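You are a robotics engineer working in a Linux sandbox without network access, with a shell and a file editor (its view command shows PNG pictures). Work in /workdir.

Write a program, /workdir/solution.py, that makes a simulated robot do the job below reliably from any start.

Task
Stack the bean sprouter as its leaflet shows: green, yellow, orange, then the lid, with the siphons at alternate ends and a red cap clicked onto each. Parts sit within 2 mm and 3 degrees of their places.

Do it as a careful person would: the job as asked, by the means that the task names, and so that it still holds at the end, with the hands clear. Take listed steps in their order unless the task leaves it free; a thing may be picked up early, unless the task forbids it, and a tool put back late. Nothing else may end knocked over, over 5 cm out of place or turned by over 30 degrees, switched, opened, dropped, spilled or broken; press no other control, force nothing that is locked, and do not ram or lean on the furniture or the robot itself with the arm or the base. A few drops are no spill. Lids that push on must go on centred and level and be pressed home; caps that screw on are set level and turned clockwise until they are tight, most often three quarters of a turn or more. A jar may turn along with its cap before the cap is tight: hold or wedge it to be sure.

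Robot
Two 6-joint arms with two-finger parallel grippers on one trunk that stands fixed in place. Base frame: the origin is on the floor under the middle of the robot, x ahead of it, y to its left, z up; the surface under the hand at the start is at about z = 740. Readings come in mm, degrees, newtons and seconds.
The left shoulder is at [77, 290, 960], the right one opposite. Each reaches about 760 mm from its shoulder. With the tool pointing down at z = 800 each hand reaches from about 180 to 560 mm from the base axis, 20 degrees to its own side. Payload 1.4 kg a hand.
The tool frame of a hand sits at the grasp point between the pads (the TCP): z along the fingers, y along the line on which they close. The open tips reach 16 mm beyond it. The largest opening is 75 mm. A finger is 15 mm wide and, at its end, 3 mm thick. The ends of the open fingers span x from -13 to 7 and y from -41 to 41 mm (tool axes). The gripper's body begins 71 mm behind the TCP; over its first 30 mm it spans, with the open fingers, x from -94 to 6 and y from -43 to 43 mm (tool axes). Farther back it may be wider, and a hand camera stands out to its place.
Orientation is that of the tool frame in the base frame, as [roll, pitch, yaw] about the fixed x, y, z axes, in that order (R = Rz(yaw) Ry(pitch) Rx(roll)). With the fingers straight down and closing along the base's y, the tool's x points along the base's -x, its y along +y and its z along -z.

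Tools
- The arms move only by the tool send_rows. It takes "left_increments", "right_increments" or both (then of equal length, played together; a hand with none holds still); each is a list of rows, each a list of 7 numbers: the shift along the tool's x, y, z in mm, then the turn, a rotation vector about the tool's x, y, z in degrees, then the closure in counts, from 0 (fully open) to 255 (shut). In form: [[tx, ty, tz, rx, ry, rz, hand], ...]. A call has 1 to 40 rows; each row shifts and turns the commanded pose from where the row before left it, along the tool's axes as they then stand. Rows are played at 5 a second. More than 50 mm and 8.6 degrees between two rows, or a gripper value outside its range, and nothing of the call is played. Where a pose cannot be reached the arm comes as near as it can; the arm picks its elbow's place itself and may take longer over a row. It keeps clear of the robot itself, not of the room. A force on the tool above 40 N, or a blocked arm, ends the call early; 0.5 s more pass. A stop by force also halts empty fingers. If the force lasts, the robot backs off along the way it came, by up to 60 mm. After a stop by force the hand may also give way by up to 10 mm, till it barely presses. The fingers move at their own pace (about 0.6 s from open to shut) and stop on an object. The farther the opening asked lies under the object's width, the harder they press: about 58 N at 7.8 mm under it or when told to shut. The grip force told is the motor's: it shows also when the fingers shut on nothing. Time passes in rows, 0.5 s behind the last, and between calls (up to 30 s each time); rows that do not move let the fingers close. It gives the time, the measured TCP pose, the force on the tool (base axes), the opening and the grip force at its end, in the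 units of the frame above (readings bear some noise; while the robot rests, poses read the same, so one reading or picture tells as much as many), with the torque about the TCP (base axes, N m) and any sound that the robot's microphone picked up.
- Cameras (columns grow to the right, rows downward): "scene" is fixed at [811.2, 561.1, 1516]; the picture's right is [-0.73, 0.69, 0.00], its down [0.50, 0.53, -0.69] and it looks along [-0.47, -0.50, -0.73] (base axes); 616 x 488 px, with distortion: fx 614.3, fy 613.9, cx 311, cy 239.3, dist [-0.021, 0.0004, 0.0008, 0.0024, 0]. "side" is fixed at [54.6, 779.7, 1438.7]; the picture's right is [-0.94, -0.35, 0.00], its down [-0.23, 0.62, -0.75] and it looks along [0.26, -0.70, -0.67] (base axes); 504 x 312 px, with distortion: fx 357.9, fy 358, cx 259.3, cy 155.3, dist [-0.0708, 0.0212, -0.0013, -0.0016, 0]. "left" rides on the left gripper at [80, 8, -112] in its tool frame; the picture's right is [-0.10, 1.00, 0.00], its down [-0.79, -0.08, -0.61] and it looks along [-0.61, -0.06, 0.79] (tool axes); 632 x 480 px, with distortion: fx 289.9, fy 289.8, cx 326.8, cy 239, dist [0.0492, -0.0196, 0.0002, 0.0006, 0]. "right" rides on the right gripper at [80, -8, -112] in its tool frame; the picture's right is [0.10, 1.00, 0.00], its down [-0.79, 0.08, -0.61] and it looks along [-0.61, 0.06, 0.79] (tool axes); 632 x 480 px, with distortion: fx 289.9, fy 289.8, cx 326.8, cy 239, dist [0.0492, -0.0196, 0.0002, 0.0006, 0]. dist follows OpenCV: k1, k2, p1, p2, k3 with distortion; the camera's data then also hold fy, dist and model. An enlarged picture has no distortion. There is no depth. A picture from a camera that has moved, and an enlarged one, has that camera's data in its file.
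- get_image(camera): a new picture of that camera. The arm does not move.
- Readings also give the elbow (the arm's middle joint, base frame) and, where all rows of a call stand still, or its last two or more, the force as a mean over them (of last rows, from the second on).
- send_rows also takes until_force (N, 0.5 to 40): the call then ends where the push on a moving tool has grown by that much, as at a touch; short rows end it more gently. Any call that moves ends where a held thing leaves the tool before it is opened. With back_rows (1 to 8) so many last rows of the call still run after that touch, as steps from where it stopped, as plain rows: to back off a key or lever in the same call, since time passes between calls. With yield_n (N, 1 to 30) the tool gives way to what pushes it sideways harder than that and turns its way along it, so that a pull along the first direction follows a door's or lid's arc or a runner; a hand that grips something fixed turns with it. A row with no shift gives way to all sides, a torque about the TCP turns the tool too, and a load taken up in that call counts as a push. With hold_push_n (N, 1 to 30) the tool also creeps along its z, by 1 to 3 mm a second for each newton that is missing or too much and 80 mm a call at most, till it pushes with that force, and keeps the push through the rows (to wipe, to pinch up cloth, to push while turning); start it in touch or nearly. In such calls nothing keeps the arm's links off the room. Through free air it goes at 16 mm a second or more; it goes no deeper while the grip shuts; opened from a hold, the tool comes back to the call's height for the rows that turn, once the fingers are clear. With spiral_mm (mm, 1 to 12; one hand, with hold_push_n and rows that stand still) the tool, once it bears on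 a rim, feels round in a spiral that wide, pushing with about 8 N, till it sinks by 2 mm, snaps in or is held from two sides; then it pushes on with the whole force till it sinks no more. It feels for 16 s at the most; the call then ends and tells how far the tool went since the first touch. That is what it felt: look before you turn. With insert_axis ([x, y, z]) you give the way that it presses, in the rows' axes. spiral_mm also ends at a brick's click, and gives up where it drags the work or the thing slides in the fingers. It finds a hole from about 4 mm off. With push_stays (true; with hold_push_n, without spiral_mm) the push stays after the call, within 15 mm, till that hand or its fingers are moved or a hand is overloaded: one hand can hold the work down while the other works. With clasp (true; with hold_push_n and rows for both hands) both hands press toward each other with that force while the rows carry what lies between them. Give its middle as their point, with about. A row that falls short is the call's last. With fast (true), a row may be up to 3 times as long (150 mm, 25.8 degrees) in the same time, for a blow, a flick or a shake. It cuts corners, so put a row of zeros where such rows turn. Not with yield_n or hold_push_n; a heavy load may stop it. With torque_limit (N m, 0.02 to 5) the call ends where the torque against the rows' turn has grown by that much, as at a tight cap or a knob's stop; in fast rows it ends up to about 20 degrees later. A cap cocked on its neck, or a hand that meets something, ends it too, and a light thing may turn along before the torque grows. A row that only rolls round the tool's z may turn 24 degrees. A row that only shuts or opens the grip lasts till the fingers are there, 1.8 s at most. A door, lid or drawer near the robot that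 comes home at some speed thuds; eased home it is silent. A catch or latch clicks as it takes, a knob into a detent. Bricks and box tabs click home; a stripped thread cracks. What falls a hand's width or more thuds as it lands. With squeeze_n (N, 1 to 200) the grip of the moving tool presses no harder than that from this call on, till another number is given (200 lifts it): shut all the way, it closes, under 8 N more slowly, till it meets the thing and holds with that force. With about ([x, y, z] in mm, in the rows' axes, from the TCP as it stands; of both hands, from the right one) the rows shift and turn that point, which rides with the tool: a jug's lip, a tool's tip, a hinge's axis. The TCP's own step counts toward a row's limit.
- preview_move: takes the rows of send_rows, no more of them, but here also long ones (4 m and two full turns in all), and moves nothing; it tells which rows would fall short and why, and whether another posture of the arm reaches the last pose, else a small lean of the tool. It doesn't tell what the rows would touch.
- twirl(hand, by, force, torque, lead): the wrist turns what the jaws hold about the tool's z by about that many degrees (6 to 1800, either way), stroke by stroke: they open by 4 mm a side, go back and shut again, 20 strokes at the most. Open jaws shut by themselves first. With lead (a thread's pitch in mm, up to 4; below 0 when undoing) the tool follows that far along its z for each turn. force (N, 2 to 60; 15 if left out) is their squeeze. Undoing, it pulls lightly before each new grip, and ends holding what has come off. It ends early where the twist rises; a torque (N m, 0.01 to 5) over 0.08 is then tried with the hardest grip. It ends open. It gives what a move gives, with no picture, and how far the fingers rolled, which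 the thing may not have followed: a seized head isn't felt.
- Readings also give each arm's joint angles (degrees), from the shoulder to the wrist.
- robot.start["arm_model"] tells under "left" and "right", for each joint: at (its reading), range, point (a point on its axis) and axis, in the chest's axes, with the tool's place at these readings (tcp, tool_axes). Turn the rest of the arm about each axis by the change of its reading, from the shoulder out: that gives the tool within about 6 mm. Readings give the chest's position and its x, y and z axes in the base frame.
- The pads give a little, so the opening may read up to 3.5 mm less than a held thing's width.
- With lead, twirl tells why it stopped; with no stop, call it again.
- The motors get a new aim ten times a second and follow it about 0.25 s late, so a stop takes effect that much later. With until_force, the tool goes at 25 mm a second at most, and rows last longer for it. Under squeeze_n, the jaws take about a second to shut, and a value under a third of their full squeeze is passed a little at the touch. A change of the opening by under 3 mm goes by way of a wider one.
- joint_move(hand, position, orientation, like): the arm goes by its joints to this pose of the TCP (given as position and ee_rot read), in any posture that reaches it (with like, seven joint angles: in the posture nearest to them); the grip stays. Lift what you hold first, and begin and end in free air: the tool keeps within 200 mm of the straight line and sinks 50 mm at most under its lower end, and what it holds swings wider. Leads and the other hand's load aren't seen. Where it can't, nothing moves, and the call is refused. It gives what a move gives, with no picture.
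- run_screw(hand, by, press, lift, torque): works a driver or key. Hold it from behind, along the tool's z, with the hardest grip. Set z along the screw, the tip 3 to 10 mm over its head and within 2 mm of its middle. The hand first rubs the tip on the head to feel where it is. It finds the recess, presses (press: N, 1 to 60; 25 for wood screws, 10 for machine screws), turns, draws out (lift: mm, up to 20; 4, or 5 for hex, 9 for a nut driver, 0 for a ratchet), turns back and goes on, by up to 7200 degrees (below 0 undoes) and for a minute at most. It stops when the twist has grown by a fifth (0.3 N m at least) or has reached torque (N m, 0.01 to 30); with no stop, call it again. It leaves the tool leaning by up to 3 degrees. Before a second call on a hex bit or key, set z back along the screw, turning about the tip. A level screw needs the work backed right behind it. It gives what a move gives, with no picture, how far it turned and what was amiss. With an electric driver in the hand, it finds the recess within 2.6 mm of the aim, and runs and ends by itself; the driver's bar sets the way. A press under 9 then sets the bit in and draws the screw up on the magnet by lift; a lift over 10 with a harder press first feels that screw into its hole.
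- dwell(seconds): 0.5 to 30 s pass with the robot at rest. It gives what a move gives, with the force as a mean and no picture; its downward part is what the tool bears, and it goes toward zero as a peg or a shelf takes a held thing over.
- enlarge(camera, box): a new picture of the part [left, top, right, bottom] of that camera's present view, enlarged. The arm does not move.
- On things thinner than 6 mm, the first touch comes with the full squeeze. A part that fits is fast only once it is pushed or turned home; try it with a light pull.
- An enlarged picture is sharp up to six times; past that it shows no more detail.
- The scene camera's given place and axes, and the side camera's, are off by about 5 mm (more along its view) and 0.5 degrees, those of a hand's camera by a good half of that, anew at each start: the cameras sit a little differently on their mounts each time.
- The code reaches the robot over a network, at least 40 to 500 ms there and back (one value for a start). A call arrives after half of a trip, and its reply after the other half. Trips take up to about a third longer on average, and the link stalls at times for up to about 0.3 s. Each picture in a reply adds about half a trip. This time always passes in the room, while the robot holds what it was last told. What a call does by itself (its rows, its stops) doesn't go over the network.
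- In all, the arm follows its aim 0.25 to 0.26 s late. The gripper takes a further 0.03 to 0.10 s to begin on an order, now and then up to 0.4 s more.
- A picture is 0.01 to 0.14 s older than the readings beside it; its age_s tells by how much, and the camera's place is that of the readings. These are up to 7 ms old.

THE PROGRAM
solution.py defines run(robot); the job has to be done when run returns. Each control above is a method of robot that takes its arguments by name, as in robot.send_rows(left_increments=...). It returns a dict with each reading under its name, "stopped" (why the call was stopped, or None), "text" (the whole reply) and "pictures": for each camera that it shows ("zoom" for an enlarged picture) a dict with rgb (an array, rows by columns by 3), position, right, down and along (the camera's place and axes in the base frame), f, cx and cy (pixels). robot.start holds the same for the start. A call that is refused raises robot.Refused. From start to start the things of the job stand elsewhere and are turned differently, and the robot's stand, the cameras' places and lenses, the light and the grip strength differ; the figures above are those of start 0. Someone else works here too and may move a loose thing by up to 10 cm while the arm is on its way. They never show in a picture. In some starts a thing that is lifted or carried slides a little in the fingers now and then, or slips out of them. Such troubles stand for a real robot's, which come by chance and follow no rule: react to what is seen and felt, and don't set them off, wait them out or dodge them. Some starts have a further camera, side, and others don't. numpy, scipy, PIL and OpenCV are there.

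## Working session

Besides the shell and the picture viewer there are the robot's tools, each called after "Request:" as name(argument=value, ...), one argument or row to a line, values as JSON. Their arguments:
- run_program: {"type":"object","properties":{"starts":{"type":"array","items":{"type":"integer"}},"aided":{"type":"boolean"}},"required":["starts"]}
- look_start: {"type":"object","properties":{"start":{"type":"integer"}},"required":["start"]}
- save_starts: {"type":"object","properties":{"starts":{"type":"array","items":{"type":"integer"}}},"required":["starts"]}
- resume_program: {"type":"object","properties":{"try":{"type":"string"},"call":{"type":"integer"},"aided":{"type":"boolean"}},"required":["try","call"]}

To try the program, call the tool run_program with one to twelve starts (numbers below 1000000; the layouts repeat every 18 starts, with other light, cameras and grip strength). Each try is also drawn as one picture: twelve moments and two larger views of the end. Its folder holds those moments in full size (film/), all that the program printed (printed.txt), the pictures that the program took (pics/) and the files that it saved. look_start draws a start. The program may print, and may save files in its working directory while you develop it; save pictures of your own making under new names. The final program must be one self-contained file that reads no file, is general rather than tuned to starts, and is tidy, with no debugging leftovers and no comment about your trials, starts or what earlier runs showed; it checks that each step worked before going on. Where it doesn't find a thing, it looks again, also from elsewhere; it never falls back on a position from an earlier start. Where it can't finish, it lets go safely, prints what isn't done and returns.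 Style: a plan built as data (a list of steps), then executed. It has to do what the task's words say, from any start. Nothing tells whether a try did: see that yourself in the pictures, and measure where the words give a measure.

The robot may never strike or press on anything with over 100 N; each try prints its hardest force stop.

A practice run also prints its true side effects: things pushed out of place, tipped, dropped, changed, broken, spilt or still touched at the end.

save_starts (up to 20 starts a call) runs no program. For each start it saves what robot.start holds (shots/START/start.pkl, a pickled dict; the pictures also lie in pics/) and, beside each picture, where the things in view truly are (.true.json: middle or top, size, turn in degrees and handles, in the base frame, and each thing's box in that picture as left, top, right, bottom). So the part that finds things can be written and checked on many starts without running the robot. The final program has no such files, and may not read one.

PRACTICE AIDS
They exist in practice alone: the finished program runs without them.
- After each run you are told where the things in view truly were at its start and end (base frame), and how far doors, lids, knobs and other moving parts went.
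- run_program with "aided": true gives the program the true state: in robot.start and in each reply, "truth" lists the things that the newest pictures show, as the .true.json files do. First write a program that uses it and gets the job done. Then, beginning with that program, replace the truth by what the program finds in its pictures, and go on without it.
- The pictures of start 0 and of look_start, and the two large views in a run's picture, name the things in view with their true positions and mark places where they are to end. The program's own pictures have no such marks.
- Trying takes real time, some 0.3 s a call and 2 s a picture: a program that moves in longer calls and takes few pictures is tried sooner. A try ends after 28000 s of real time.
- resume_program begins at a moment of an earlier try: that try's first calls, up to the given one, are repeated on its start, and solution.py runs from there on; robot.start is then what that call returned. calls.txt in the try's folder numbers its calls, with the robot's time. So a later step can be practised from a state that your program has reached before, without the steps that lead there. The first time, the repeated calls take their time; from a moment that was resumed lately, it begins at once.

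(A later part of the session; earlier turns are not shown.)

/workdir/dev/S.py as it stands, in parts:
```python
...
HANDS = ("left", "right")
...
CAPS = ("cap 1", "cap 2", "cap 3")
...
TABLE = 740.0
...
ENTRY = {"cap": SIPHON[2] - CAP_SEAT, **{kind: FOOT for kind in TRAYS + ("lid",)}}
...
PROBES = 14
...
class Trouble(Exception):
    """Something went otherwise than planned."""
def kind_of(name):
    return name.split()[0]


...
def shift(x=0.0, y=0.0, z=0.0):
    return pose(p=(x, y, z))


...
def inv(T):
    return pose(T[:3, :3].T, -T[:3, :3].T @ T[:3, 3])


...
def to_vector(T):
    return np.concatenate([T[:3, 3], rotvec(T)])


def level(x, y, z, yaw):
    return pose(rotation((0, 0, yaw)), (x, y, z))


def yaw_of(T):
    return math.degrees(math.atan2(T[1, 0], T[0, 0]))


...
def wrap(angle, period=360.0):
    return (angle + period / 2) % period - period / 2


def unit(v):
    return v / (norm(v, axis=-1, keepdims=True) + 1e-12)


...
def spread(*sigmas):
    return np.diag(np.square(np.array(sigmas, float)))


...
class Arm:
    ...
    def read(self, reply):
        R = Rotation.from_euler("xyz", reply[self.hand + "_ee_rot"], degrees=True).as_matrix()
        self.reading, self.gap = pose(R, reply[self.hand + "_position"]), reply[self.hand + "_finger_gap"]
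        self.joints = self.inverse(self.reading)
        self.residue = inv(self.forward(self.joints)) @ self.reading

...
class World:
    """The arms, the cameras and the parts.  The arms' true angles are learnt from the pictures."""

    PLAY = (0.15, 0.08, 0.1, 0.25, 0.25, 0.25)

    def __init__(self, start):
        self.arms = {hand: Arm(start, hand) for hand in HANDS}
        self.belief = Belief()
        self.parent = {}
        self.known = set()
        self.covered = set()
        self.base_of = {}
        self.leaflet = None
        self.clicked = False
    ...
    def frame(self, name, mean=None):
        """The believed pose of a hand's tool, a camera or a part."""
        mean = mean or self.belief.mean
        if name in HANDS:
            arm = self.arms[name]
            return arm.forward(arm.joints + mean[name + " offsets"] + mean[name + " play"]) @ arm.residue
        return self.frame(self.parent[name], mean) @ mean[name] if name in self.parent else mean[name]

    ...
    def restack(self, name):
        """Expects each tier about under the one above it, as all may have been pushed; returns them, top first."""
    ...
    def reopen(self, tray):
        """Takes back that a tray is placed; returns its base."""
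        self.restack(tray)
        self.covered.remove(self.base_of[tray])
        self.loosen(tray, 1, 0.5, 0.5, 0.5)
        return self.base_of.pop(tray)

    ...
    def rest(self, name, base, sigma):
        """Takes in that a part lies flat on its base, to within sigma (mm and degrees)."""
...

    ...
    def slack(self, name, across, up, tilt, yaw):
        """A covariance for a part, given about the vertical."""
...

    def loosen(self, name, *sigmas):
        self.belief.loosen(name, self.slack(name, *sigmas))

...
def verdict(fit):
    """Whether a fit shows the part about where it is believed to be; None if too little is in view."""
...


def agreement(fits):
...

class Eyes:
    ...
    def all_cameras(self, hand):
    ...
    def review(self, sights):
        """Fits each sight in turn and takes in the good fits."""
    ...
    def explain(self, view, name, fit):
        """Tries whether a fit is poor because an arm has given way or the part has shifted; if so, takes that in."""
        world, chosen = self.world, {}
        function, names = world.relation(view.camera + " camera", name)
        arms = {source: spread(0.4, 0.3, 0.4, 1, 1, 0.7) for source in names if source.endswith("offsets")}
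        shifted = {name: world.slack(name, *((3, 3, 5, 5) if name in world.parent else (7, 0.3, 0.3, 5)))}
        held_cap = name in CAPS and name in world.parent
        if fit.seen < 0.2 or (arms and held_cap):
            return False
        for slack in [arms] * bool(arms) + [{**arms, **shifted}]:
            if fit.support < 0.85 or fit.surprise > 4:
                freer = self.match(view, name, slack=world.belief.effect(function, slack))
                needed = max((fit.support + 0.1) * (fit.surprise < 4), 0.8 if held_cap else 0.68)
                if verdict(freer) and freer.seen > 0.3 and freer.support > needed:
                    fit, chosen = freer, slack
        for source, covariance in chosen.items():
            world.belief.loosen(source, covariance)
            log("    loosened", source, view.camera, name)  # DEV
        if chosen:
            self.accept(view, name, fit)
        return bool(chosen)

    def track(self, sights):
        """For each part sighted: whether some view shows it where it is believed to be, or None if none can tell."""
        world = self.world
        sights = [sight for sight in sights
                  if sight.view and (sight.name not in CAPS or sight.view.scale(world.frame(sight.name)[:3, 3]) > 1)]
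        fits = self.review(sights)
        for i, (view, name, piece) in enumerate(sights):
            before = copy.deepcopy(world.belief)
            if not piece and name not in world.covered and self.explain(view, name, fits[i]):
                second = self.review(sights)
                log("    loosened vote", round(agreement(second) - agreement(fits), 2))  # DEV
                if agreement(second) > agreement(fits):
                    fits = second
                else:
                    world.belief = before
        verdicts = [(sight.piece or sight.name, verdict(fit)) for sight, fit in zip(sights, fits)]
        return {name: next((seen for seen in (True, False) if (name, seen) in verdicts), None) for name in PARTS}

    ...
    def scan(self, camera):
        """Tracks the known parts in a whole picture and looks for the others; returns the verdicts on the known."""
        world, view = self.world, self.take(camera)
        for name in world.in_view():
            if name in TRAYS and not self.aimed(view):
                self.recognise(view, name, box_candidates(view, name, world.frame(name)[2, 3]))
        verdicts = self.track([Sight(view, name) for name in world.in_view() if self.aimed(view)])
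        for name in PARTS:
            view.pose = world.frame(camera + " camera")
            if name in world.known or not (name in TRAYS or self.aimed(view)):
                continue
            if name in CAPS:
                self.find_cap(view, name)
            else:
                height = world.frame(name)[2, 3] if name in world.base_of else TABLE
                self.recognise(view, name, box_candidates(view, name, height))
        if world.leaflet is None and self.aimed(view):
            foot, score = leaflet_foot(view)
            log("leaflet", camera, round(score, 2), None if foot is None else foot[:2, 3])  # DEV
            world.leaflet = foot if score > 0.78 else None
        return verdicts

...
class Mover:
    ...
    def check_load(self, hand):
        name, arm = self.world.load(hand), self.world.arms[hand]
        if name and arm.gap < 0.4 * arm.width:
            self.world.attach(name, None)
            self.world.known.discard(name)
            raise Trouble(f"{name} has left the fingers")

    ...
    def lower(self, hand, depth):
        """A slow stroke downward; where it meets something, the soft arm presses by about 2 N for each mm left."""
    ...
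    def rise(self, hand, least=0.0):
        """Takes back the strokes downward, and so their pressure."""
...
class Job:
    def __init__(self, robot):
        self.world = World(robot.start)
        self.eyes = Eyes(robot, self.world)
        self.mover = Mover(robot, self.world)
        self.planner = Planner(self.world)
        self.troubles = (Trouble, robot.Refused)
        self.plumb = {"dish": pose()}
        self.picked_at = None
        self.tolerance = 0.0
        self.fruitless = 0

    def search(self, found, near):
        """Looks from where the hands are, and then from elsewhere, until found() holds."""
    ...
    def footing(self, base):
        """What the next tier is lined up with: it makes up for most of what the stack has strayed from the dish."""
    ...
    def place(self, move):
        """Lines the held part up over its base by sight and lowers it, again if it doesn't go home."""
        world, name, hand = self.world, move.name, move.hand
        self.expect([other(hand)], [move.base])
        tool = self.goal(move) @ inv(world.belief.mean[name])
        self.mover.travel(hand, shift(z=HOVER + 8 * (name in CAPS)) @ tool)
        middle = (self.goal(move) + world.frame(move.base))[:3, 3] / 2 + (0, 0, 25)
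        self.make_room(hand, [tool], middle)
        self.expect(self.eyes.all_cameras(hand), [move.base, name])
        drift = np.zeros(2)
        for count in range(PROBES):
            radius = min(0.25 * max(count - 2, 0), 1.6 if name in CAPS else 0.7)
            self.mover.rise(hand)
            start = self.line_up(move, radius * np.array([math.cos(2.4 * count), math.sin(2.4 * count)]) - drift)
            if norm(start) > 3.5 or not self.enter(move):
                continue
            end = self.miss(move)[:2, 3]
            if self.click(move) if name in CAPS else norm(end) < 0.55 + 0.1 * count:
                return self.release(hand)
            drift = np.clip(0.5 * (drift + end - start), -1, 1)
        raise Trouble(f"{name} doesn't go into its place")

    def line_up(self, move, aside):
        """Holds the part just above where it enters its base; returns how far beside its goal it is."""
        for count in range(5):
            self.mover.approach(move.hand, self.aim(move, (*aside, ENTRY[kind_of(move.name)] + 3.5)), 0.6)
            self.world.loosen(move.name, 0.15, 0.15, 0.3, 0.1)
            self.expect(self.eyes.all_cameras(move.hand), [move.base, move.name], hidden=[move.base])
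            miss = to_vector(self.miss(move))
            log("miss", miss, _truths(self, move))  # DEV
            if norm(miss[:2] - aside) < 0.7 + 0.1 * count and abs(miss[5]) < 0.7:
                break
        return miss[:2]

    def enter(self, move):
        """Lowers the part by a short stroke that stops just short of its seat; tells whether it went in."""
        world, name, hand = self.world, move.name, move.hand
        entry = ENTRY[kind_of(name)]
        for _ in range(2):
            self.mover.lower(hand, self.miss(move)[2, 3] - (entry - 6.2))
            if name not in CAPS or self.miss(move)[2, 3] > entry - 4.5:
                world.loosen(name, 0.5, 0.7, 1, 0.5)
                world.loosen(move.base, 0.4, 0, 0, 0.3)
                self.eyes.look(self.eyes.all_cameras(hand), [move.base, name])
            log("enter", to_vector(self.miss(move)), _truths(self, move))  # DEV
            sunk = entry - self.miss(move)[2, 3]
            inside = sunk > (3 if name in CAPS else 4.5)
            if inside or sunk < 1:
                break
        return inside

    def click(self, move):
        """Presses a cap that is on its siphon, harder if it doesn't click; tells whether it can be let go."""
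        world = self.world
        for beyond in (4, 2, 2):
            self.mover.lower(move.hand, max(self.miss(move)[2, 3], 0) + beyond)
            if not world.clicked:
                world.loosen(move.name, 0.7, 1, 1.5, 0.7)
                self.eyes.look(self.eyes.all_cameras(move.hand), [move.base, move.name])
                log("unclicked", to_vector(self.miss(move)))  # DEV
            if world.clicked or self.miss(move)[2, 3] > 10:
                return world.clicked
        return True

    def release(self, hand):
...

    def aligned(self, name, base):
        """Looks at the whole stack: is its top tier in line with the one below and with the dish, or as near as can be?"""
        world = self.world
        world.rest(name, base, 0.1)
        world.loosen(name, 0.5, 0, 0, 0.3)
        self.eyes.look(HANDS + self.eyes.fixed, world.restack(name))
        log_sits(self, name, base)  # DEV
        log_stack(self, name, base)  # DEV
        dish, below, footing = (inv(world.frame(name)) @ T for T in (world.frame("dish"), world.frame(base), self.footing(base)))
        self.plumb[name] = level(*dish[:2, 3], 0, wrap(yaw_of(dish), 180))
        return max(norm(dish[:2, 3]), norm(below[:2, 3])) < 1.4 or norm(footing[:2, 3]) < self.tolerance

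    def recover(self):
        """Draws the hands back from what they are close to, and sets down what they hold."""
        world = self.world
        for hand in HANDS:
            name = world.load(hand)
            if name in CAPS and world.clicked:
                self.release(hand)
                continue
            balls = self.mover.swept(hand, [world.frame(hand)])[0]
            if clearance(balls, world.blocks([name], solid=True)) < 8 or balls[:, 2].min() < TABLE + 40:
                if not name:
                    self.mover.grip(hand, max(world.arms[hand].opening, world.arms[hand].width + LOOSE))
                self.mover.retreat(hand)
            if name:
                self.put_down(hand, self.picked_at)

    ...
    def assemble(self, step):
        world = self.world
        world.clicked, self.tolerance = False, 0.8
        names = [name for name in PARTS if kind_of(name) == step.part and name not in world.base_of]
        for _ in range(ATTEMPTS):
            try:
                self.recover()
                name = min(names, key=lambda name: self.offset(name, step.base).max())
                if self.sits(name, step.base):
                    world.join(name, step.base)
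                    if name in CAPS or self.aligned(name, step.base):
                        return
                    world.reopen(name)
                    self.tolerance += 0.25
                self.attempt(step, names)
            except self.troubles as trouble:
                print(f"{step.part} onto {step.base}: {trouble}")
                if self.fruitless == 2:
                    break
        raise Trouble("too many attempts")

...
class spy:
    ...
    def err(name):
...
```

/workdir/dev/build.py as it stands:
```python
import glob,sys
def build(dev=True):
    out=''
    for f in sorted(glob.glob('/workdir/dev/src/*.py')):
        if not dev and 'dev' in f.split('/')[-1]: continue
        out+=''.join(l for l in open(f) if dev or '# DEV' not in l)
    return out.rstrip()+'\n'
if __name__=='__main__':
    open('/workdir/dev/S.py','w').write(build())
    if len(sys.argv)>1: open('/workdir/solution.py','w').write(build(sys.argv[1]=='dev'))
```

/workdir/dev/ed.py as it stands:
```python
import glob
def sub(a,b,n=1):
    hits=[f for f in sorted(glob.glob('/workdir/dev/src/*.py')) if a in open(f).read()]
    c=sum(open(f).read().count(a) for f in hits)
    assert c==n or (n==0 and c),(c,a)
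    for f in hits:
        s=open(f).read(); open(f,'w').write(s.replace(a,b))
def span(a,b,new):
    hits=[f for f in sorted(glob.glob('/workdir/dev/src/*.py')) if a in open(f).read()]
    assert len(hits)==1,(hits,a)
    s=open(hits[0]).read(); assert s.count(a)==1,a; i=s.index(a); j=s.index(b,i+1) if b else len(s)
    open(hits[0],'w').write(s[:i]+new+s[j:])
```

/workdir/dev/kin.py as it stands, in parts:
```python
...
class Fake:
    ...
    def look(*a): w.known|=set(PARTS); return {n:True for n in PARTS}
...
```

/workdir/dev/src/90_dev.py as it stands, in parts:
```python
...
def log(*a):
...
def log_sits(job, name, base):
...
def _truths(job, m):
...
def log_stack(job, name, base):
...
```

```bash
cd /workdir/dev; cat > tt <<'EOF'
#!/bin/bash
# tt RUN from to base part : rows with true poses
W=200 ./lg $1 $2 $3 'xxx' | sed -E 's/ true \[([^]]*)\] (-?[0-9]+) tilt/ T\1 \2 t/' | awk -v A=$4 -v B=$5 '/fit#/{ if ($4==A) y=$0; if ($4==B) o=$0; next} /loosened/{next} / miss | enter /{sub(/.* T/,"",y); sub(/ err.*/,"",y); sub(/.* T/,"",o); sub(/ err.*/,"",o); sub(/ relerr.*/,""); print $0, " |",y,"|",o; next} {sub(/ gap.*/,""); print}' | cut -c1-150
EOF
chmod +x tt; ./lg 28_32 | grep MOVE | tail -1;  ./tt 28_32 $(./lg 28_32 | grep MOVE | tail -1 | cut -d' ' -f1) 9999 orange lid | sed -n '18,75p'
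```

```text
536 MOVE lid left cost 1.4 base orange grasp [2.9 0 31.6] lean 10 q [53 59 63 50 85 -31] [25 34 73 68 81 -61] to [444.5 129.5 886.2] off [-2.3 0 -0.7 3.3 -0.4 0.6]
569 rows left 10 [444.6 117 928] F [3.8 -1.9 0.6]
573 miss [-1 0.4 9.3 0.3 0.1 0.2]  | 443 121 872 93 t 0 | 443 121 911 -88 t 1
574 rows left 10 [445.2 117.8 932.1] F [0.4 -0.6 0.3]
575 rows left 9 [445.4 117.5 930.5] F [2.3 -0.6 0.4]
576 rows left 10 [444.3 118.4 928.9] F [2.9 -1.7 0.3]
577 rows left 10 [444.3 117.6 930.4] F [4.1 -1.2 0.6]
581 miss [0.1 0.5 11.7 0.2 0 -0.1]  | 443 121 872 93 t 0 | 443 122 914 -88 t 0
582 rows left 4 [444.5 117.5 920.9] F [2.2 -2.3 -0.4]
586 enter [-0.6 0.4 2.6 0.2 0.2 -0.1]  | 443 121 872 92 t 0 | 443 121 904 -88 t 0
587 rows left 2 [445.8 116.6 929.9] F [2 -1.8 -1.1]
588 rows left 10 [444.3 119.8 930.2] F [2.5 -2 0.6]
589 rows left 10 [443.6 118.8 930.2] F [3.1 -1.2 -1.1]
590 rows left 10 [445.3 117.8 929.9] F [3.7 -2.3 -0.6]
594 miss [0.3 -0.5 11 0.4 -0.1 0]  | 443 121 872 92 t 0 | 444 122 913 -88 t 0
595 rows left 4 [445.4 117.8 922] F [1.7 -1.8 -0.6]
599 enter [-0.7 -0.3 3.2 0.2 0 -0.1]  | 444 121 872 92 t 0 | 444 122 905 -88 t 0
600 rows left 2 [446.9 117.2 928.9] F [-1.1 1.4 -0.9]
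601 rows left 10 [443.5 119.4 932.1] F [0.3 -1.3 -1.5]
602 rows left 9 [444.4 120 931.1] F [2.9 -1.6 -0.4]
603 rows left 10 [445 119.1 930.9] F [2.5 -1.5 -0.2]
607 miss [1.3 0 12 0.1 0 0]  | 444 121 872 92 t 0 | 444 123 914 -88 t 0
608 rows left 4 [445 117.6 920.6] F [3.4 -1.9 0.5]
612 enter [-0.8 0.2 2.1 0 0.4 -0.1]  | 444 121 872 92 t 0 | 444 122 904 -88 t 0
613 rows left 2 [445.8 117.9 930.1] F [-1.4 0.8 -2.1]
614 rows left 10 [444.2 120.4 930.1] F [3.4 -1.2 -0.7]
615 rows left 10 [445.5 120.2 931.4] F [2.4 -1 0.2]
616 rows left 9 [445.4 119.7 930.6] F [3 -2.3 0]
620 miss [1.8 -0.3 11.9 0 0.1 -0.1]  | 444 121 872 92 t 0 | 444 124 914 -88 t 0
621 rows left 10 [444.5 119.3 929.8] F [2.6 -0.9 0.2]
622 rows left 10 [445.1 118.4 931.3] F [1.2 0 0.4]
626 miss [0.5 0.1 12.9 -0.1 0.1 -0.1]  | 444 121 872 92 t 0 | 444 122 915 -88 t 0
627 rows left 4 [445.8 117.9 921.4] F [0 -1.3 0]
631 enter [-0.9 -0.4 3.2 -0.2 0.3 0]  | 444 121 872 92 t 0 | 445 122 905 -88 t 0
632 rows left 2 [445.4 117.4 929.1] F [-1.1 -0.7 -1.5]
633 rows left 10 [444.8 119.9 930.1] F [4.1 -2.6 -0.7]
634 rows left 10 [444.7 120.4 930.4] F [3.4 -2 -0.6]
635 rows left 10 [444.3 118.9 930.7] F [3.1 -1.9 0.6]
636 rows left 10 [445.3 118.9 928.5] F [2.9 -2.1 0.3]
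640 miss [1 0.1 9.7 0.3 0.3 -0.3]  | 444 121 872 92 t 0 | 444 123 912 -88 t 0
641 rows left 3 [445.5 117.7 921.4] F [3.4 -1.5 0.3]
645 enter [-1.1 0 2.7 0.2 0.7 -0.2]  | 444 121 872 92 t 0 | 444 121 905 -88 t 1
646 rows left 1 [445.7 117.8 928.3] F [-1.1 0.9 -2.4]
647 rows left 10 [445.2 121.1 931.8] F [2.9 -1.6 -0.4]
648 rows left 9 [446.6 120.7 931.8] F [2.7 -0.3 -0.1]
649 rows left 9 [444.8 119.7 930.3] F [2.4 -1.6 -0.5]
653 miss [2.2 0.6 10.8 0.2 0 0]  | 444 121 872 92 t 0 | 444 124 913 -88 t 0
654 rows left 10 [446.1 119.3 930.8] F [2.3 -1.4 0]
658 miss [1.1 -1 11.7 -0.2 0.2 -0.1]  | 444 121 872 92 t 0 | 445 123 914 -88 t 0
659 rows left 10 [444.7 120.1 930.5] F [3.8 -2.1 -1.2]
660 rows left 10 [446.1 119.7 930.4] F [2 -0.9 0.8]
664 miss [1.7 -1.3 11.4 -0.1 0.1 0.1]  | 444 121 872 92 t 0 | 445 124 914 -87 t 0
665 rows left 10 [444.7 120.2 931.3] F [3.8 -2.5 2.6]
666 rows left 10 [444.6 120.3 930.8] F [3 -2.1 2.1]
667 rows left 10 [444.9 120 931.1] F [3.1 -2.5 2.9]
671 miss [1.6 0.1 8.2 -0.2 0.6 0.1]  | 444 121 872 92 t 0 | 444 124 910 -87 t 0
672 rows left 3 [444.5 122.3 927.3] F [3.2 -2.8 6.8]
676 enter [1.2 0 4.3 0 -1.9 -0.1]  | 444 124 873 92 t 1 | 444 127 908 -87 t 2
677 rows left 1 [444.4 122.4 926.8] F [1 -1.3 7.8]
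```

```bash
cd /workdir/dev; python3 - <<'EOF'
from ed import *
span('''        drift = np.zeros(2)
        for count in range(PROBES):''','''    def line_up(self''','''        drift = np.zeros(2)
        for count in range(PROBES):
            radius = np.clip(0.25 * (count - 2), 0, 1.6) * (name in CAPS)
            aside = radius * np.array([math.cos(2.4 * count), math.sin(2.4 * count)]) - drift
            aside = sabotage(move, count, aside)  # DEV
            self.mover.rise(hand)
            start = self.line_up(move, aside)
            if norm(start - aside) > 1.5 or not self.enter(move):
                continue
            end = self.miss(move)[:2, 3]
            if self.click(move) if name in CAPS else self.centred(name, move.base, 1.0, 0.55 + 0.15 * count):
                return self.release(hand)
            drift = np.clip(0.5 * (drift + end - start), -0.6, 0.6)
        raise Trouble(f"{name} doesn't go into its place")

''')
span('''        entry = ENTRY[kind_of(name)]
        for _ in range(2):''','''    def click(self''','''        entry, unstrained = ENTRY[kind_of(name)], copy.deepcopy(world.belief)

        def loosen():
            world.loosen(name, 0.5, 0.7, 1, 0.5)
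            world.loosen(move.base, 0.4, 0, 0, 0.3)

        for _ in range(2):
            self.mover.lower(hand, self.miss(move)[2, 3] - (entry - 6.2))
            if name not in CAPS or self.miss(move)[2, 3] > entry - 4.5:
                loosen()
                self.eyes.look(self.eyes.all_cameras(hand), [move.base, name])
            miss = self.miss(move)
            log("enter", to_vector(miss), _truths(self, move))  # DEV
            if entry - miss[2, 3] > (3 if name in CAPS else 4.3):
                return True
            if entry - miss[2, 3] < 1 or norm(miss[:2, 3]) > 2.2:
                break
        # What gave way under the touch springs back.
        world.belief = unstrained
        loosen()
        return False

''')
span('''    def aligned(self, name, base):''','''    def recover(self''','''    def centred(self, name, base, allowed, tolerance):
        """Whether a tier is in line with the one below and with the dish, or else within a tolerance of its footing."""
        below = self.world.frame(base)
        *strays, miss = (norm((inv(T) @ self.world.frame(name))[:2, 3])
                         for T in (below, below @ self.plumb[base], self.footing(base)))
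        return max(strays) < allowed or miss < tolerance

    def measure_stack(self, name, base):
        """Looks at the whole stack, to learn where the dish is under each tier."""
        world = self.world
        world.rest(name, base, 0.1)
        world.loosen(name, 0.5, 0, 0, 0.3)
        tiers = world.restack(name)
        self.eyes.look(HANDS + self.eyes.fixed, tiers)
        log_sits(self, name, base)  # DEV
        log_stack(self, name, base)  # DEV
        for tier in tiers:
            dish = inv(world.frame(tier)) @ world.frame("dish")
            self.plumb[tier] = level(*dish[:2, 3], 0, wrap(yaw_of(dish), 180))

''')
sub('''        world.clicked, self.tolerance = False, 0.8
''','''        world.clicked, tolerance = False, 0.8
''')
sub('''                    if name in CAPS or self.aligned(name, step.base):
                        return
                    world.reopen(name)
                    self.tolerance += 0.25
''','''                    if name in CAPS:
                        return
                    self.measure_stack(name, step.base)
                    if self.centred(name, step.base, 1.4, tolerance):
                        return
                    world.reopen(name)
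                    tolerance += 0.25
''')
sub('''        self.tolerance = 0.0
''','')
# fresh start on contradictions
sub('''        arms = {source: spread(0.4, 0.3, 0.4, 1, 1, 0.7) for source in names if source.endswith("offsets")}
        shifted = {name: world.slack(name, *((3, 3, 5, 5) if name in world.parent else (7, 0.3, 0.3, 5)))}
''','''        arms = {source: spread(*world.GIVE) for source in names if source.endswith("offsets")}
        shifted = {name: world.nudge(name)}
''')
sub('''    PLAY = (0.15, 0.08, 0.1, 0.25, 0.25, 0.25)
''','''    PLAY = (0.15, 0.08, 0.1, 0.25, 0.25, 0.25)
    GIVE = (0.4, 0.3, 0.4, 1.0, 1.0, 0.7)
''')
sub('''    def loosen(self, name, *sigmas):''','''    def nudge(self, name):
        """A covariance for a part that has slid in the fingers or been pushed."""
        return self.slack(name, *((3, 3, 5, 5) if name in self.parent else (7, 0.3, 0.3, 5)))

    def loosen(self, name, *sigmas):''')
sub('''        verdicts = [(sight.piece or sight.name, verdict(fit))''','''        if {verdict(fit) for sight, fit in zip(sights, fits) if not sight.piece} >= {True, False}:
            fits = self.reconsider(sights, fits)
        verdicts = [(sight.piece or sight.name, verdict(fit))''')
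sub('''    def track(self, sights):''','''    def reconsider(self, sights, fits):
        """Where several cameras contradict each other, tries a fresh start that begins with the fixed ones."""
        world, before = self.world, copy.deepcopy(self.world.belief)
        names = {sight.name for sight in sights}
        if len({sight.view.camera for sight in sights}) < 2 or names & world.covered:
            return fits
        for hand in {sight.view.camera for sight in sights}.intersection(HANDS):
            world.belief.loosen(hand + " offsets", spread(*world.GIVE))
        for name in names.difference(CAPS):
            world.belief.loosen(name, world.nudge(name))
        self.review(sorted(sights, key=lambda sight: sight.view.camera in HANDS))
        second = self.review(sights)
        log("    reconsidered", round(agreement(second) - agreement(fits), 2))  # DEV
        if agreement(second) > agreement(fits) + 0.1:
            return second
        world.belief = before
        return fits

    def track(self, sights):''')
open('src/90_dev.py','a').write('''

_START = int(_os.getcwd().rpartition("start")[2]) if "_start" in _os.getcwd() else 0
_RNG = np.random.default_rng(_START)


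def sabotage(move, count, aside):
    if 1000 <= _START < 2000 and count == 0:
        return unit(_RNG.normal(size=2)) * (2.6 if move.name in CAPS else 4.5)
    return aside
''')
EOF
python3 build.py dev; timeout 560 python3 kin.py 1 2 | tail -5
```

```text
18 runs 17/1 gL1 ~ cR2 yR1 ~ cR2 oL1 ~ cR3 lR1 11s
```

Request:
run_program(
  starts=[37,1009,1010,1014,1015,1022],
  aided=true,
)

```text
start 37: the program ran to its end; ended at 551 s after 476 calls; force stops 0; side effects: none; picture: runs/030_start37/film.png
truly, at the start (base frame, mm): sprouter drip dish middle [476.0, -39.0, 763.0], turned -167.0 degrees; green seed tray middle [293.0, 165.0, 762.0], turned -97.0 degrees; yellow seed tray middle [440.0, -337.0, 762.0], turned 178.0 degrees; orange seed tray middle [485.0, 204.0, 762.0], turned 108.0 degrees; sprouter lid middle [307.0, -167.0, 756.0], turned -95.0 degrees; siphon cap middle [235.0, 60.0, 750.0], turned -2.0 degrees; siphon cap middle [248.0, -13.0, 750.0], turned 37.0 degrees; siphon cap middle [323.0, 7.0, 750.0], turned -93.0 degrees; cone disc middle [354.0, -475.0, 771.0], turned -90.0 degrees; cone disc middle [264.0, -475.0, 771.0], turned -90.0 degrees; red sealing ring middle [454.0, -470.0, 761.0], turned -90.0 degrees; cone disc middle [354.0, -570.0, 771.0], turned -90.0 degrees; cone disc middle [264.0, -570.0, 771.0], turned -90.0 degrees; drying board middle [364.0, -570.0, 760.0], turned -90.0 degrees; drum hood middle [454.0, -570.0, 777.0], turned -90.0 degrees; white parting disc middle [354.0, -665.0, 781.0], turned -90.0 degrees
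truly, at the end (base frame, mm): sprouter drip dish middle [476.0, -39.0, 763.0], turned -167.0 degrees; green seed tray middle [477.0, -38.0, 800.0], turned 14.0 degrees; yellow seed tray middle [477.0, -39.0, 836.0], turned -166.0 degrees; orange seed tray middle [477.0, -38.0, 872.0], turned 13.0 degrees; sprouter lid middle [476.0, -39.0, 902.0], turned -167.0 degrees; siphon cap middle [518.0, -29.0, 873.0], turned -39.0 degrees; siphon cap middle [518.0, -28.0, 801.0], turned -124.0 degrees; sprouter leaflet middle [695.0, -36.0, 873.0], turned -96.0 degrees; red sealing ring middle [454.0, -470.0, 761.0], turned -90.0 degrees; cone disc middle [354.0, -475.0, 771.0], turned -90.0 degrees
The sprouter is stacked.

start 1009: the program ran to its end; ended at 680 s after 662 calls; force stops 0; side effects: none; picture: runs/030_start1009/film.png
truly, at the start (base frame, mm): sprouter drip dish middle [476.0, -39.0, 763.0], turned -167.0 degrees; green seed tray middle [293.0, 165.0, 762.0], turned -97.0 degrees; yellow seed tray middle [440.0, -337.0, 762.0], turned 178.0 degrees; orange seed tray middle [485.0, 204.0, 762.0], turned 108.0 degrees; sprouter lid middle [307.0, -167.0, 756.0], turned -95.0 degrees; siphon cap middle [235.0, 60.0, 750.0], turned -2.0 degrees; siphon cap middle [248.0, -13.0, 750.0], turned 37.0 degrees; siphon cap middle [323.0, 7.0, 750.0], turned -93.0 degrees; cone disc middle [354.0, -475.0, 771.0], turned -90.0 degrees; cone disc middle [264.0, -475.0, 771.0], turned -90.0 degrees; red sealing ring middle [454.0, -470.0, 761.0], turned -90.0 degrees; cone disc middle [354.0, -570.0, 771.0], turned -90.0 degrees; cone disc middle [264.0, -570.0, 771.0], turned -90.0 degrees; drum hood middle [454.0, -570.0, 777.0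], turned -90.0 degrees; drying board middle [364.0, -570.0, 760.0], turned -90.0 degrees; sprouter leaflet middle [695.0, -36.0, 873.0], turned -96.0 degrees
truly, at the end (base frame, mm): sprouter drip dish middle [477.0, -39.0, 763.0], turned -167.0 degrees; green seed tray middle [477.0, -39.0, 800.0], turned 14.0 degrees; yellow seed tray middle [477.0, -39.0, 836.0], turned -166.0 degrees; orange seed tray middle [477.0, -39.0, 872.0], turned 13.0 degrees; sprouter lid middle [477.0, -39.0, 902.0], turned -166.0 degrees; siphon cap middle [518.0, -29.0, 873.0], turned -65.0 degrees; siphon cap middle [436.0, -49.0, 837.0], turned -56.0 degrees; siphon cap middle [518.0, -29.0, 801.0], turned -49.0 degrees; sprouter leaflet middle [695.0, -36.0, 873.0], turned -96.0 degrees; red sealing ring middle [454.0, -470.0, 761.0], turned -90.0 degrees; cone disc middle [354.0, -475.0, 771.0], turned -90.0 degrees
The sprouter is stacked.

start 1010: the program ran to its end; ended at 643 s after 697 calls; force stops 0; side effects: none; picture: runs/030_start1010/film.png
truly, at the start (base frame, mm): sprouter drip dish middle [550.0, 111.0, 763.0], turned 176.0 degrees; green seed tray middle [401.0, 333.0, 762.0], turned 97.0 degrees; yellow seed tray middle [622.0, -164.0, 762.0], turned -5.0 degrees; orange seed tray middle [565.0, 273.0, 762.0], turned 82.0 degrees; sprouter lid middle [446.0, -177.0, 756.0], turned -91.0 degrees; siphon cap middle [434.0, 47.0, 750.0], turned 173.0 degrees; siphon cap middle [351.0, 177.0, 750.0], turned 21.0 degrees; siphon cap middle [462.0, -6.0, 750.0], turned -63.0 degrees; cone disc middle [364.0, -375.0, 771.0], turned -90.0 degrees; cone disc middle [454.0, -375.0, 771.0], turned -90.0 degrees; red sealing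 ring middle [554.0, -370.0, 761.0], turned -90.0 degrees; cone disc middle [364.0, -470.0, 771.0], turned -90.0 degrees; cone disc middle [454.0, -470.0, 771.0], turned -90.0 degrees; drying board middle [464.0, -470.0, 760.0], turned -90.0 degrees
truly, at the end (base frame, mm): sprouter drip dish middle [550.0, 111.0, 763.0], turned 176.0 degrees; green seed tray middle [551.0, 112.0, 800.0], turned 176.0 degrees; yellow seed tray middle [551.0, 112.0, 836.0], turned -4.0 degrees; orange seed tray middle [551.0, 113.0, 872.0], turned 176.0 degrees; sprouter lid middle [550.0, 113.0, 902.0], turned -3.0 degrees; siphon cap middle [509.0, 115.0, 801.0], turned 3.0 degrees; siphon cap middle [509.0, 116.0, 873.0], turned 45.0 degrees; siphon cap middle [593.0, 110.0, 837.0], turned -53.0 degrees; sprouter leaflet middle [805.0, 164.0, 873.0], turned -78.0 degrees; cone disc middle [454.0, -375.0, 771.0], turned -90.0 degrees
green onto dish: green not seen where expected
The sprouter is stacked.

start 1014: the program ran to its end; ended at 673 s after 682 calls; force stops 0; side effects: none; picture: runs/030_start1014/film.png
truly, at the start (base frame, mm): sprouter drip dish middle [533.0, 99.0, 763.0], turned -159.0 degrees; green seed tray middle [382.0, 299.0, 762.0], turned 79.0 degrees; yellow seed tray middle [572.0, -232.0, 762.0], turned 26.0 degrees; orange seed tray middle [608.0, 293.0, 762.0], turned -17.0 degrees; sprouter lid middle [383.0, -233.0, 756.0], turned 82.0 degrees; siphon cap middle [416.0, 16.0, 750.0], turned -111.0 degrees; siphon cap middle [459.0, -65.0, 750.0], turned 95.0 degrees; siphon cap middle [506.0, -59.0, 750.0], turned -46.0 degrees; cone disc middle [364.0, -425.0, 771.0], turned -90.0 degrees; cone disc middle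 [454.0, -425.0, 771.0], turned -90.0 degrees; red sealing ring middle [554.0, -420.0, 761.0], turned -90.0 degrees; cone disc middle [364.0, -520.0, 771.0], turned -90.0 degrees; cone disc middle [454.0, -520.0, 771.0], turned -90.0 degrees; drying board middle [464.0, -520.0, 760.0], turned -90.0 degrees; drum hood middle [554.0, -520.0, 777.0], turned -90.0 degrees
truly, at the end (base frame, mm): sprouter drip dish middle [534.0, 99.0, 763.0], turned -159.0 degrees; green seed tray middle [534.0, 99.0, 800.0], turned -158.0 degrees; yellow seed tray middle [534.0, 98.0, 836.0], turned 21.0 degrees; orange seed tray middle [535.0, 98.0, 872.0], turned -159.0 degrees; sprouter lid middle [535.0, 99.0, 902.0], turned 21.0 degrees; siphon cap middle [495.0, 84.0, 801.0], turned 75.0 degrees; siphon cap middle [495.0, 83.0, 873.0], turned 131.0 degrees; siphon cap middle [573.0, 114.0, 837.0], turned -25.0 degrees; sprouter leaflet middle [775.0, -13.0, 873.0], turned -89.0 degrees; cone disc middle [454.0, -425.0, 771.0], turned -90.0 degrees; cone disc middle [364.0, -425.0, 771.0], turned -90.0 degrees
The sprouter is stacked.

start 1015: the program ran to its end; ended at 825 s after 861 calls; force stops 0; side effects: none; picture: runs/030_start1015/film.png
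truly, at the start (base frame, mm): sprouter drip dish middle [504.0, -66.0, 763.0], turned -14.0 degrees; green seed tray middle [375.0, 230.0, 762.0], turned -95.0 degrees; yellow seed tray middle [580.0, -237.0, 762.0], turned -9.0 degrees; orange seed tray middle [535.0, 211.0, 762.0], turned -88.0 degrees; sprouter lid middle [353.0, -317.0, 756.0], turned 91.0 degrees; siphon cap middle [336.0, 70.0, 750.0], turned -157.0 degrees; siphon cap middle [340.0, 24.0, 750.0], turned -123.0 degrees; siphon cap middle [358.0, -150.0, 750.0], turned 54.0 degrees; cone disc middle [364.0, -475.0, 771.0], turned -90.0 degrees; cone disc middle [454.0, -475.0, 771.0], turned -90.0 degrees; red sealing ring middle [554.0, -470.0, 761.0], turned -90.0 degrees; cone disc middle [364.0, -570.0, 771.0], turned -90.0 degrees; cone disc middle [454.0, -570.0, 771.0], turned -90.0 degrees; drying board middle [464.0, -570.0, 760.0], turned -90.0 degrees; drum hood middle [554.0, -570.0, 777.0], turned -90.0 degrees; cone disc middle [364.0, -665.0, 771.0], turned -90.0 degrees
truly, at the end (base frame, mm): sprouter drip dish middle [504.0, -66.0, 763.0], turned -15.0 degrees; green seed tray middle [504.0, -67.0, 800.0], turned 165.0 degrees; yellow seed tray middle [504.0, -67.0, 836.0], turned -15.0 degrees; orange seed tray middle [504.0, -66.0, 872.0], turned 165.0 degrees; sprouter lid middle [503.0, -66.0, 902.0], turned 165.0 degrees; siphon cap middle [463.0, -55.0, 873.0], turned -156.0 degrees; siphon cap middle [545.0, -78.0, 837.0], turned -107.0 degrees; siphon cap middle [464.0, -56.0, 801.0], turned -5.0 degrees; sprouter leaflet middle [777.0, 44.0, 873.0], turned -89.0 degrees; cone disc middle [454.0, -475.0, 771.0], turned -90.0 degrees; cone disc middle [364.0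, -475.0, 771.0], turned -90.0 degrees; red sealing ring middle [554.0, -470.0, 761.0], turned -90.0 degrees
The sprouter is stacked.

start 1022: the program ran to its end; ended at 627 s after 570 calls; force stops 0; side effects: none; picture: runs/030_start1022/film.png
truly, at the start (base frame, mm): sprouter drip dish middle [443.0, 119.0, 763.0], turned -87.0 degrees; green seed tray middle [304.0, 316.0, 762.0], turned -90.0 degrees; yellow seed tray middle [528.0, -79.0, 762.0], turned -116.0 degrees; orange seed tray middle [492.0, 330.0, 762.0], turned -86.0 degrees; sprouter lid middle [356.0, -91.0, 756.0], turned -85.0 degrees; siphon cap middle [311.0, 134.0, 750.0], turned -7.0 degrees; siphon cap middle [292.0, 57.0, 750.0], turned -94.0 degrees; siphon cap middle [256.0, -20.0, 750.0], turned -49.0 degrees; cone disc middle [314.0, -325.0, 771.0], turned -90.0 degrees; cone disc middle [404.0, -325.0, 771.0], turned -90.0 degrees; red sealing ring middle [504.0, -320.0, 761.0], turned -90.0 degrees; cone disc middle [314.0, -420.0, 771.0], turned -90.0 degrees; cone disc middle [404.0, -420.0, 771.0], turned -90.0 degrees; drying board middle [414.0, -420.0, 760.0], turned -90.0 degrees; drum hood middle [504.0, -420.0, 777.0], turned -90.0 degrees
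truly, at the end (base frame, mm): sprouter drip dish middle [444.0, 119.0, 763.0], turned -87.0 degrees; green seed tray middle [444.0, 119.0, 800.0], turned 93.0 degrees; yellow seed tray middle [444.0, 119.0, 836.0], turned -87.0 degrees; orange seed tray middle [444.0, 119.0, 872.0], turned 93.0 degrees; sprouter lid middle [445.0, 119.0, 902.0], turned -87.0 degrees; siphon cap middle [442.0, 161.0, 801.0], turned 25.0 degrees; siphon cap middle [447.0, 77.0, 837.0], turned 60.0 degrees; siphon cap middle [442.0, 161.0, 873.0], turned -104.0 degrees; cone disc middle [404.0, -325.0, 771.0], turned -90.0 degrees; sprouter leaflet middle [751.0, 188.0, 873.0], turned -83.0 degrees
The sprouter is stacked.
```

```bash
cd /workdir/dev; python3 rel.py 30 | grep -E 'miss|enter'; W=330 ./sm 30_1009 30_1015; grep -h reconsidered ../runs/030_*/log.txt | awk '{print $NF}' | sort -n | tr '\n' ' '; cat > fmax <<'EOF'
#!/bin/bash
for d in /workdir/runs/$(printf %03d $1)_*; do echo -n "${d##*start}:$(grep -oP 'F \[\K[^]]*' $d/log.txt | awk '{f=sqrt($1*$1+$2*$2+$3*$3); if(f>m)m=f} END{printf "%d",m}') "; done; echo
EOF
chmod +x fmax; ./fmax 30; ./fmax 29
```

```text
enter cap 32 mean [-0.22  0.09  0.64] rms [0.78 0.83 1.45] max [2.5 1.5 4.6]
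enter green 12 mean [-0.25 -0.14  0.23] rms [0.51 0.5  0.4 ] max [1.2 0.8 0.7]
enter lid 17 mean [-0.31  0.11  0.36] rms [0.52 0.4  0.53] max [0.9 0.8 1. ]
enter tray 34 mean [-0.05  0.04  0.31] rms [0.54 0.52 0.45] max [1.6 1.2 0.8]
miss cap 56 mean [-0.06 -0.07  0.51] rms [0.58 0.6  0.67] max [1.4 1.7 1.3]
miss green 18 mean [-0.27 -0.33  0.27] rms [0.48 0.51 0.43] max [1.  1.  0.7]
miss lid 30 mean [-0.48  0.32  0.4 ] rms [0.73 0.67 0.57] max [1.5 1.8 1.1]
miss tray 58 mean [-0.11  0.09  0.23] rms [0.44 0.5  0.43] max [1.  1.  0.9]
== 30_1009
22 MOVE green left cost 1.1 lean 10 (4 4.6) (3.1 3.8) E[3 3.7 8] (0.3 0.2) E[0.1 0.5 1] S[0.5 0.2 0] S[0.5 0 0] 
90 MOVE cap 2 right cost 3.5 lean 20 (3.2 1.2) (2.6 0.3) E[3.5 -0.7 13.8] (-0.8 -0.6) (-0.5 0.5) E[-0.3 1 8.2] S[0.5 0.1 0.3] S[0.6 0 0] 
190 MOVE yellow right cost 1.1 lean 10 (1.8 4.7) (2 4.9) (3.5 3.9) (1.9 3.9) E[1.3 3.8 7.8] (0.2 -0.2) E[0.2 0.3 2] S[0.7 0.1 0.3] S[0.7 0 0.1] 
276 MOVE cap 3 right cost 1.8 lean 0 (-0.7 2.3) (0.1 1.9) (1.1 1.9) E[1.5 1.4 11.2] E[0.8 0.7 3.9] S[0.7 0.1 0.2] S[0.7 0 0.1] 
367 MOVE orange left cost 2.2 lean 20 (-6.3 -2.7) (-4 -2.3) (-5.2 -1.1) (-4.2 -1.5) E[-3.6 -2.3 9.1] (-0.4 -0.3) E[0 0.3 2] S[0.7 0.5 0.1] S[0.7 0 0.1] 
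454 MOVE cap 1 right cost 3.3 lean 20 (0.5 1.7) (1.4 1.6) E[1.6 2.6 14.8] (-0.9 -0.2) (0.6 0) E[-0.1 0.1 10.3] S[0.3 0.1 0.3] S[0.3 0 0.3] 
565 MOVE lid right cost 1.6 lean 20 588 reconsidered 0.14 (-0.9 -3.1) (-1 -3.1) (-1.6 -4.8) E[-1.1 -4.9 7.9] (-0.8 1) (0.2 -0.4) E[0.3 -0.9 3] (-1 0.1) (0 0) E[0.3 -0.4 2.5] S[0.1 0.4 0.2] S[0.1 0 0] 

== 30_1015
97 MOVE green left cost 2.3 lean 10 (-2.9 -0.1) (-4 -1.7) E[-3 -3.1 8.3] (0.1 0.3) E[-0.3 0.1 2.9] S[0.9 0.1 0.1] S[0.9 0 0] 
164 MOVE cap 3 right cost 2.2 lean 0 (-1.2 2.5) (-0.1 2.2) (1.3 2.2) E[1.1 2.3 14.1] (-0.6 0.4) (0 -0.6) E[-1.5 0.2 8.5] S[0.9 0.2 0.1] S[0.7 0 0] 
276 MOVE yellow right cost 1.7 lean 10 (-3.7 1.8) E[-4.2 1.3 8.7] (0.5 -0.8) (0.1 0.4) E[1.2 -0.3 2.1] (-1.1 0.9) (-0.4 0.7) E[0.3 0.2 2.4] S[0.6 0.3 0.3] S[0.6 0 0.1] 
369 MOVE cap 2 right cost 4.6 lean 30 (0.5 -1) (0.5 -2.7) E[1.8 -2.6 14] (-0.6 1.1) (0.1 0.2) E[0 -0.3 7.2] S[1.3 0.3 0.6] S[1.1 0 0.1] 
470 MOVE yellow right cost 1.8 lean 20 (-3.8 0.4) (-4 -2.2) 512 reconsidered 0.07 E[-4.5 -0.1 5.8] (-1.9 0.9) (-0.2 0.7) E[-0.3 0.2 2.2] S[0.5 0.5 0.3] S[0.4 0 0.1] 
546 MOVE orange left cost 3.6 lean 30 (-2.5 2.9) (-3.1 1.1) (-4.3 2.3) E[-7.3 1.7 7.3] (0.6 -2.5) (1.5 -0.9) (0.3 0.3) E[0.2 0.5 3.8] E[0.7 0.3 1.5] (0.6 -0.1) (-0.4 -0.2) E[-0.4 -0.2 4.8] E[0.2 -0.4 0.6] S[0.9 0.3 0.1] S[0.7 0 0.1] 
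674 MOVE cap 1 right cost 3.4 lean 20 715 reconsidered 0.06 (-1.7 -0.5) (-2.2 -1) (-1.8 -1.7) E[-1.3 -0.9 8.8] S[0.3 0.2 0.4] S[0.2 0 0.4] 
763 MOVE lid right cost 2.7 lean 30 (5.6 -4.2) (4.1 -1.5) E[3.8 -1.1 7.7] (1.2 -0.1) (0.3 0.1) E[-0.4 -0.1 5.9] E[-0.9 -0.1 3.3] 844 reconsidered -0.54 (0.7 -0.5) 849 reconsidered 0.22 E[0.2 0 2] S[1.1 0.9 0.4] S[0.6 0 0.1] 

-0.54 -0.27 -0.1 -0.02 0.03 0.03 0.03 0.05 0.06 0.07 0.14 0.21 0.22 0.22 1009:10 1010:11 1014:12 1015:12 1022:15 37:10 
25:11 30:9 35:14 36:9 37:10 38:9 39:10 40:8 41:10 42:15 43:11 44:11 
```

```bash
cd /workdir/dev; W=150 ./lg 30_1015 0 97 | grep -E 'missing|leaflet' | cut -c1-70 | tr '\n' ';' | cut -c1-1500; echo; ls -d ../runs/0[12][0-9]_* ../runs/03*_* | sed 's/.*start//' | sort -un | wc -l; for f in $(grep -l "has left the fingers" ../runs/*/log.txt); do echo $(echo $f | cut -d/ -f3) $(grep -B2 "has left the fingers" $f | grep -v 'fit#' | sed -E 's/^\[[^]]*\] +//; s/F \[[^]]*\]//; s/\(right hand\)|\(left hand\)//; s/: the (thing|held).*//; s/PRINT.*: //; s/has left the fingers//' | cut -c1-75 | tr '\n' ' '); done
```

```text
10 leaflet scene 0.66 [686 38];12 leaflet side 0.76 [679 16];14 leaflet left 0.35 [707.2 345.5];16 leaflet right 0.48 [678.3 373.6];16 missing set();19 leaflet scene 0.69 [694.4 36.4];20 leaflet side 0.77 [686.7 28.2];21 leaflet left 0.42 [548.6 337.3];21 missing set();22 leaflet scene 0.65 [694.4 36.4];23 leaflet side 0.76 [686.8 24.2];24 leaflet left 0.42 [548.6 337.3];24 missing set();27 leaflet scene 0.47 [608.5 317];28 leaflet side 0.77 [686.8 24.2];29 leaflet left 0.39 [849.8 166.5];29 missing set();32 leaflet scene 0.72 [690.4 36.3];33 leaflet side 0.76 [686.8 24.2];34 leaflet left 0.5 [515 337.8];34 missing set();37 leaflet scene 0.72 [690.4 36.3];38 leaflet side 0.76 [682.7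 28.1];39 leaflet right 0.51 [671 380];39 missing set();42 leaflet scene 0.54 [694 78];43 leaflet side 0.76 [690.4 36.3];44 leaflet left 0.49 [675.7 235.6];44 missing set();47 leaflet scene 0.56 [697.8 60.5];48 leaflet side 0.78 [690.3 40.3];49 leaflet right 0.6 [642 201];49 missing set();52 leaflet scene 0.58 [698.3 40.5];53 leaflet side 0.75 [692.8 2.6];54 leaflet left 0.64 [621.4 371.4];54 missing set();57 leaflet scene 0.57 [694.2 44.4];58 leaflet side 0.77 [690.3 40.3];59 leaflet right 0.52 [699 376.7];59 missing set();62 leaflet scene 0.49 [642.8 90.4];63 leaflet side 0.77 [690.3 40.3];64 leaflet left 0.4 [535.8 80.8];64 missing set();67 leaflet scene 0.49 [642.8 90.4];68 leaflet side 0.77 [690.3 40.3];69 leaflet right 0.65 [675 236.2];69 missing set();72 leaflet scene 0.36 [533.7 238.8];73 l

44
011_start0 rows left 9 [254. 103. 818.8] gap 0.4 stopped in row 9 cap 1 -- rows left 9 [251.4 105.2 817.7] gap 0.0 cap 1
014_start1 rows left 9 [344.5 163.5 823. ] gap 0.0 green
019_start1 rows left 23 [496.7 115.6 911. ] gap 0.1 stopped in row 10 orange -- rows left 9 [501.3 139.8 822.9] gap 0.0 orange
020_start1 rows right 27 [ 274. -170.8 873.1] gap 0.0 stopped in row 10 lid
022_start10 rows left 16 [362.7 26.4 916.3] gap 0.2 stopped in row 11 cap 3
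023_start6 rows left 9 [328.1 311. 823.7] gap 0.0 green
024_start13 rows left 2 [374.4 75.4 783.8] gap 15.1 rows left 10 [374.1 75.6 779.2] gap 0.2 stopped in row 3 PRINT topple cap 1 -- rows left 9 [363.1 23.5 811.4] gap 0.1 cap 2 -- rows left 9 [381.9 59.7 801.3] gap 0.1 cap 1
025_start10 rows left 16 [344.4 21.5 910.7] gap 0.2 stopped in row 10 cap 1
026_start0 rows left 9 [578. 376.4 820.9] gap 0.0 orange
026_start11 route left 42 67 rows left 40 [430.7 170.7 886.5] gap 0.1 stopped in row 11 cap 1 -- rows left 9 [423.4 -76.2 812.9] gap 0.0 stopped in row 9 lid
028_start30 route left 48 32 rows left 32 [415.9 239.8 891.3] gap 0.0 stopped in row 10 cap 3
028_start34 rows left 9 [252.4 -40.1 820.9] gap 0.0 stopped in row 9 lid
029_start42 route right 48 27 rows right 27 [ 575.1 -288.1 902.3] gap 0.0 stopped in row 8 yellow
```

```bash
cd /workdir/dev; python3 - <<'EOF'
from util import *
import re
T={}
for s in range(18):
    _,th=start(s)
    if 'leaflet' in th: v=th['leaflet']; T[s]=(level(v[0,3],v[1,3],TABLE,yaw_of(v)+90)@shift(-98,0,0))[:2,3]
for s,(x,y,a) in {7:(777,44,-89),1:(695,-36,-96),2:(805,164,-78),6:(775,-13,-89),14:(751,188,-83)}.items(): T[s]=(level(x,y,TABLE,a+90)@shift(-98,0,0))[:2,3]
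good=[];bad=[];first=[]
for f in glob.glob('/workdir/runs/02[3-9]_*/log.txt')+glob.glob('/workdir/runs/03*/log.txt'):
    s=int(f.split('start')[1].split('/')[0])%18
    txt=open(f).read(); m=re.search(r'\[(\d+) [^\n]*MOVE',txt); first.append(int(m[1]) if m else 0)
    if s not in T: continue
    for m in re.finditer(r'leaflet (\w+) ([\d.]+) \[([^]]*)\]',txt):
        p=np.array(m[3].split(),float); e=np.abs(p-T[s])
        (good if e[0]<25 and e[1]<60 else bad).append((float(m[2]),m[1],s,*(p-T[s]).round()))
print(len(good),len(bad)); print([tuple(map(str,b)) for b in sorted(bad)[-12:]]); print(np.percentile([g[0] for g in good],[10,25,50,75])); print(sorted(first)[-12:])
EOF
```

```text
77 55
[('0.56', 'scene', '8', '16.0', '-109.0'), ('0.57', 'right', '7', '32.0', '-154.0'), ('0.57', 'right', '7', '140.0', '72.0'), ('0.59', 'right', '7', '-162.0', '-137.0'), ('0.6', 'right', '7', '-37.0', '159.0'), ('0.62', 'right', '7', '-58.0', '336.0'), ('0.64', 'left', '7', '-58.0', '329.0'), ('0.65', 'right', '7', '-4.0', '194.0'), ('0.68', 'scene', '3', '15.0', '-91.0'), ('0.69', 'right', '7', '127.0', '177.0'), ('0.79', 'scene', '16', '6.0', '-240.0'), ('0.8', 'scene', '8', '12.0', '62.0')]
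[0.57 0.67 0.77 0.92]
[29, 33, 33, 36, 36, 38, 39, 97, 98, 99, 102, 109]
```

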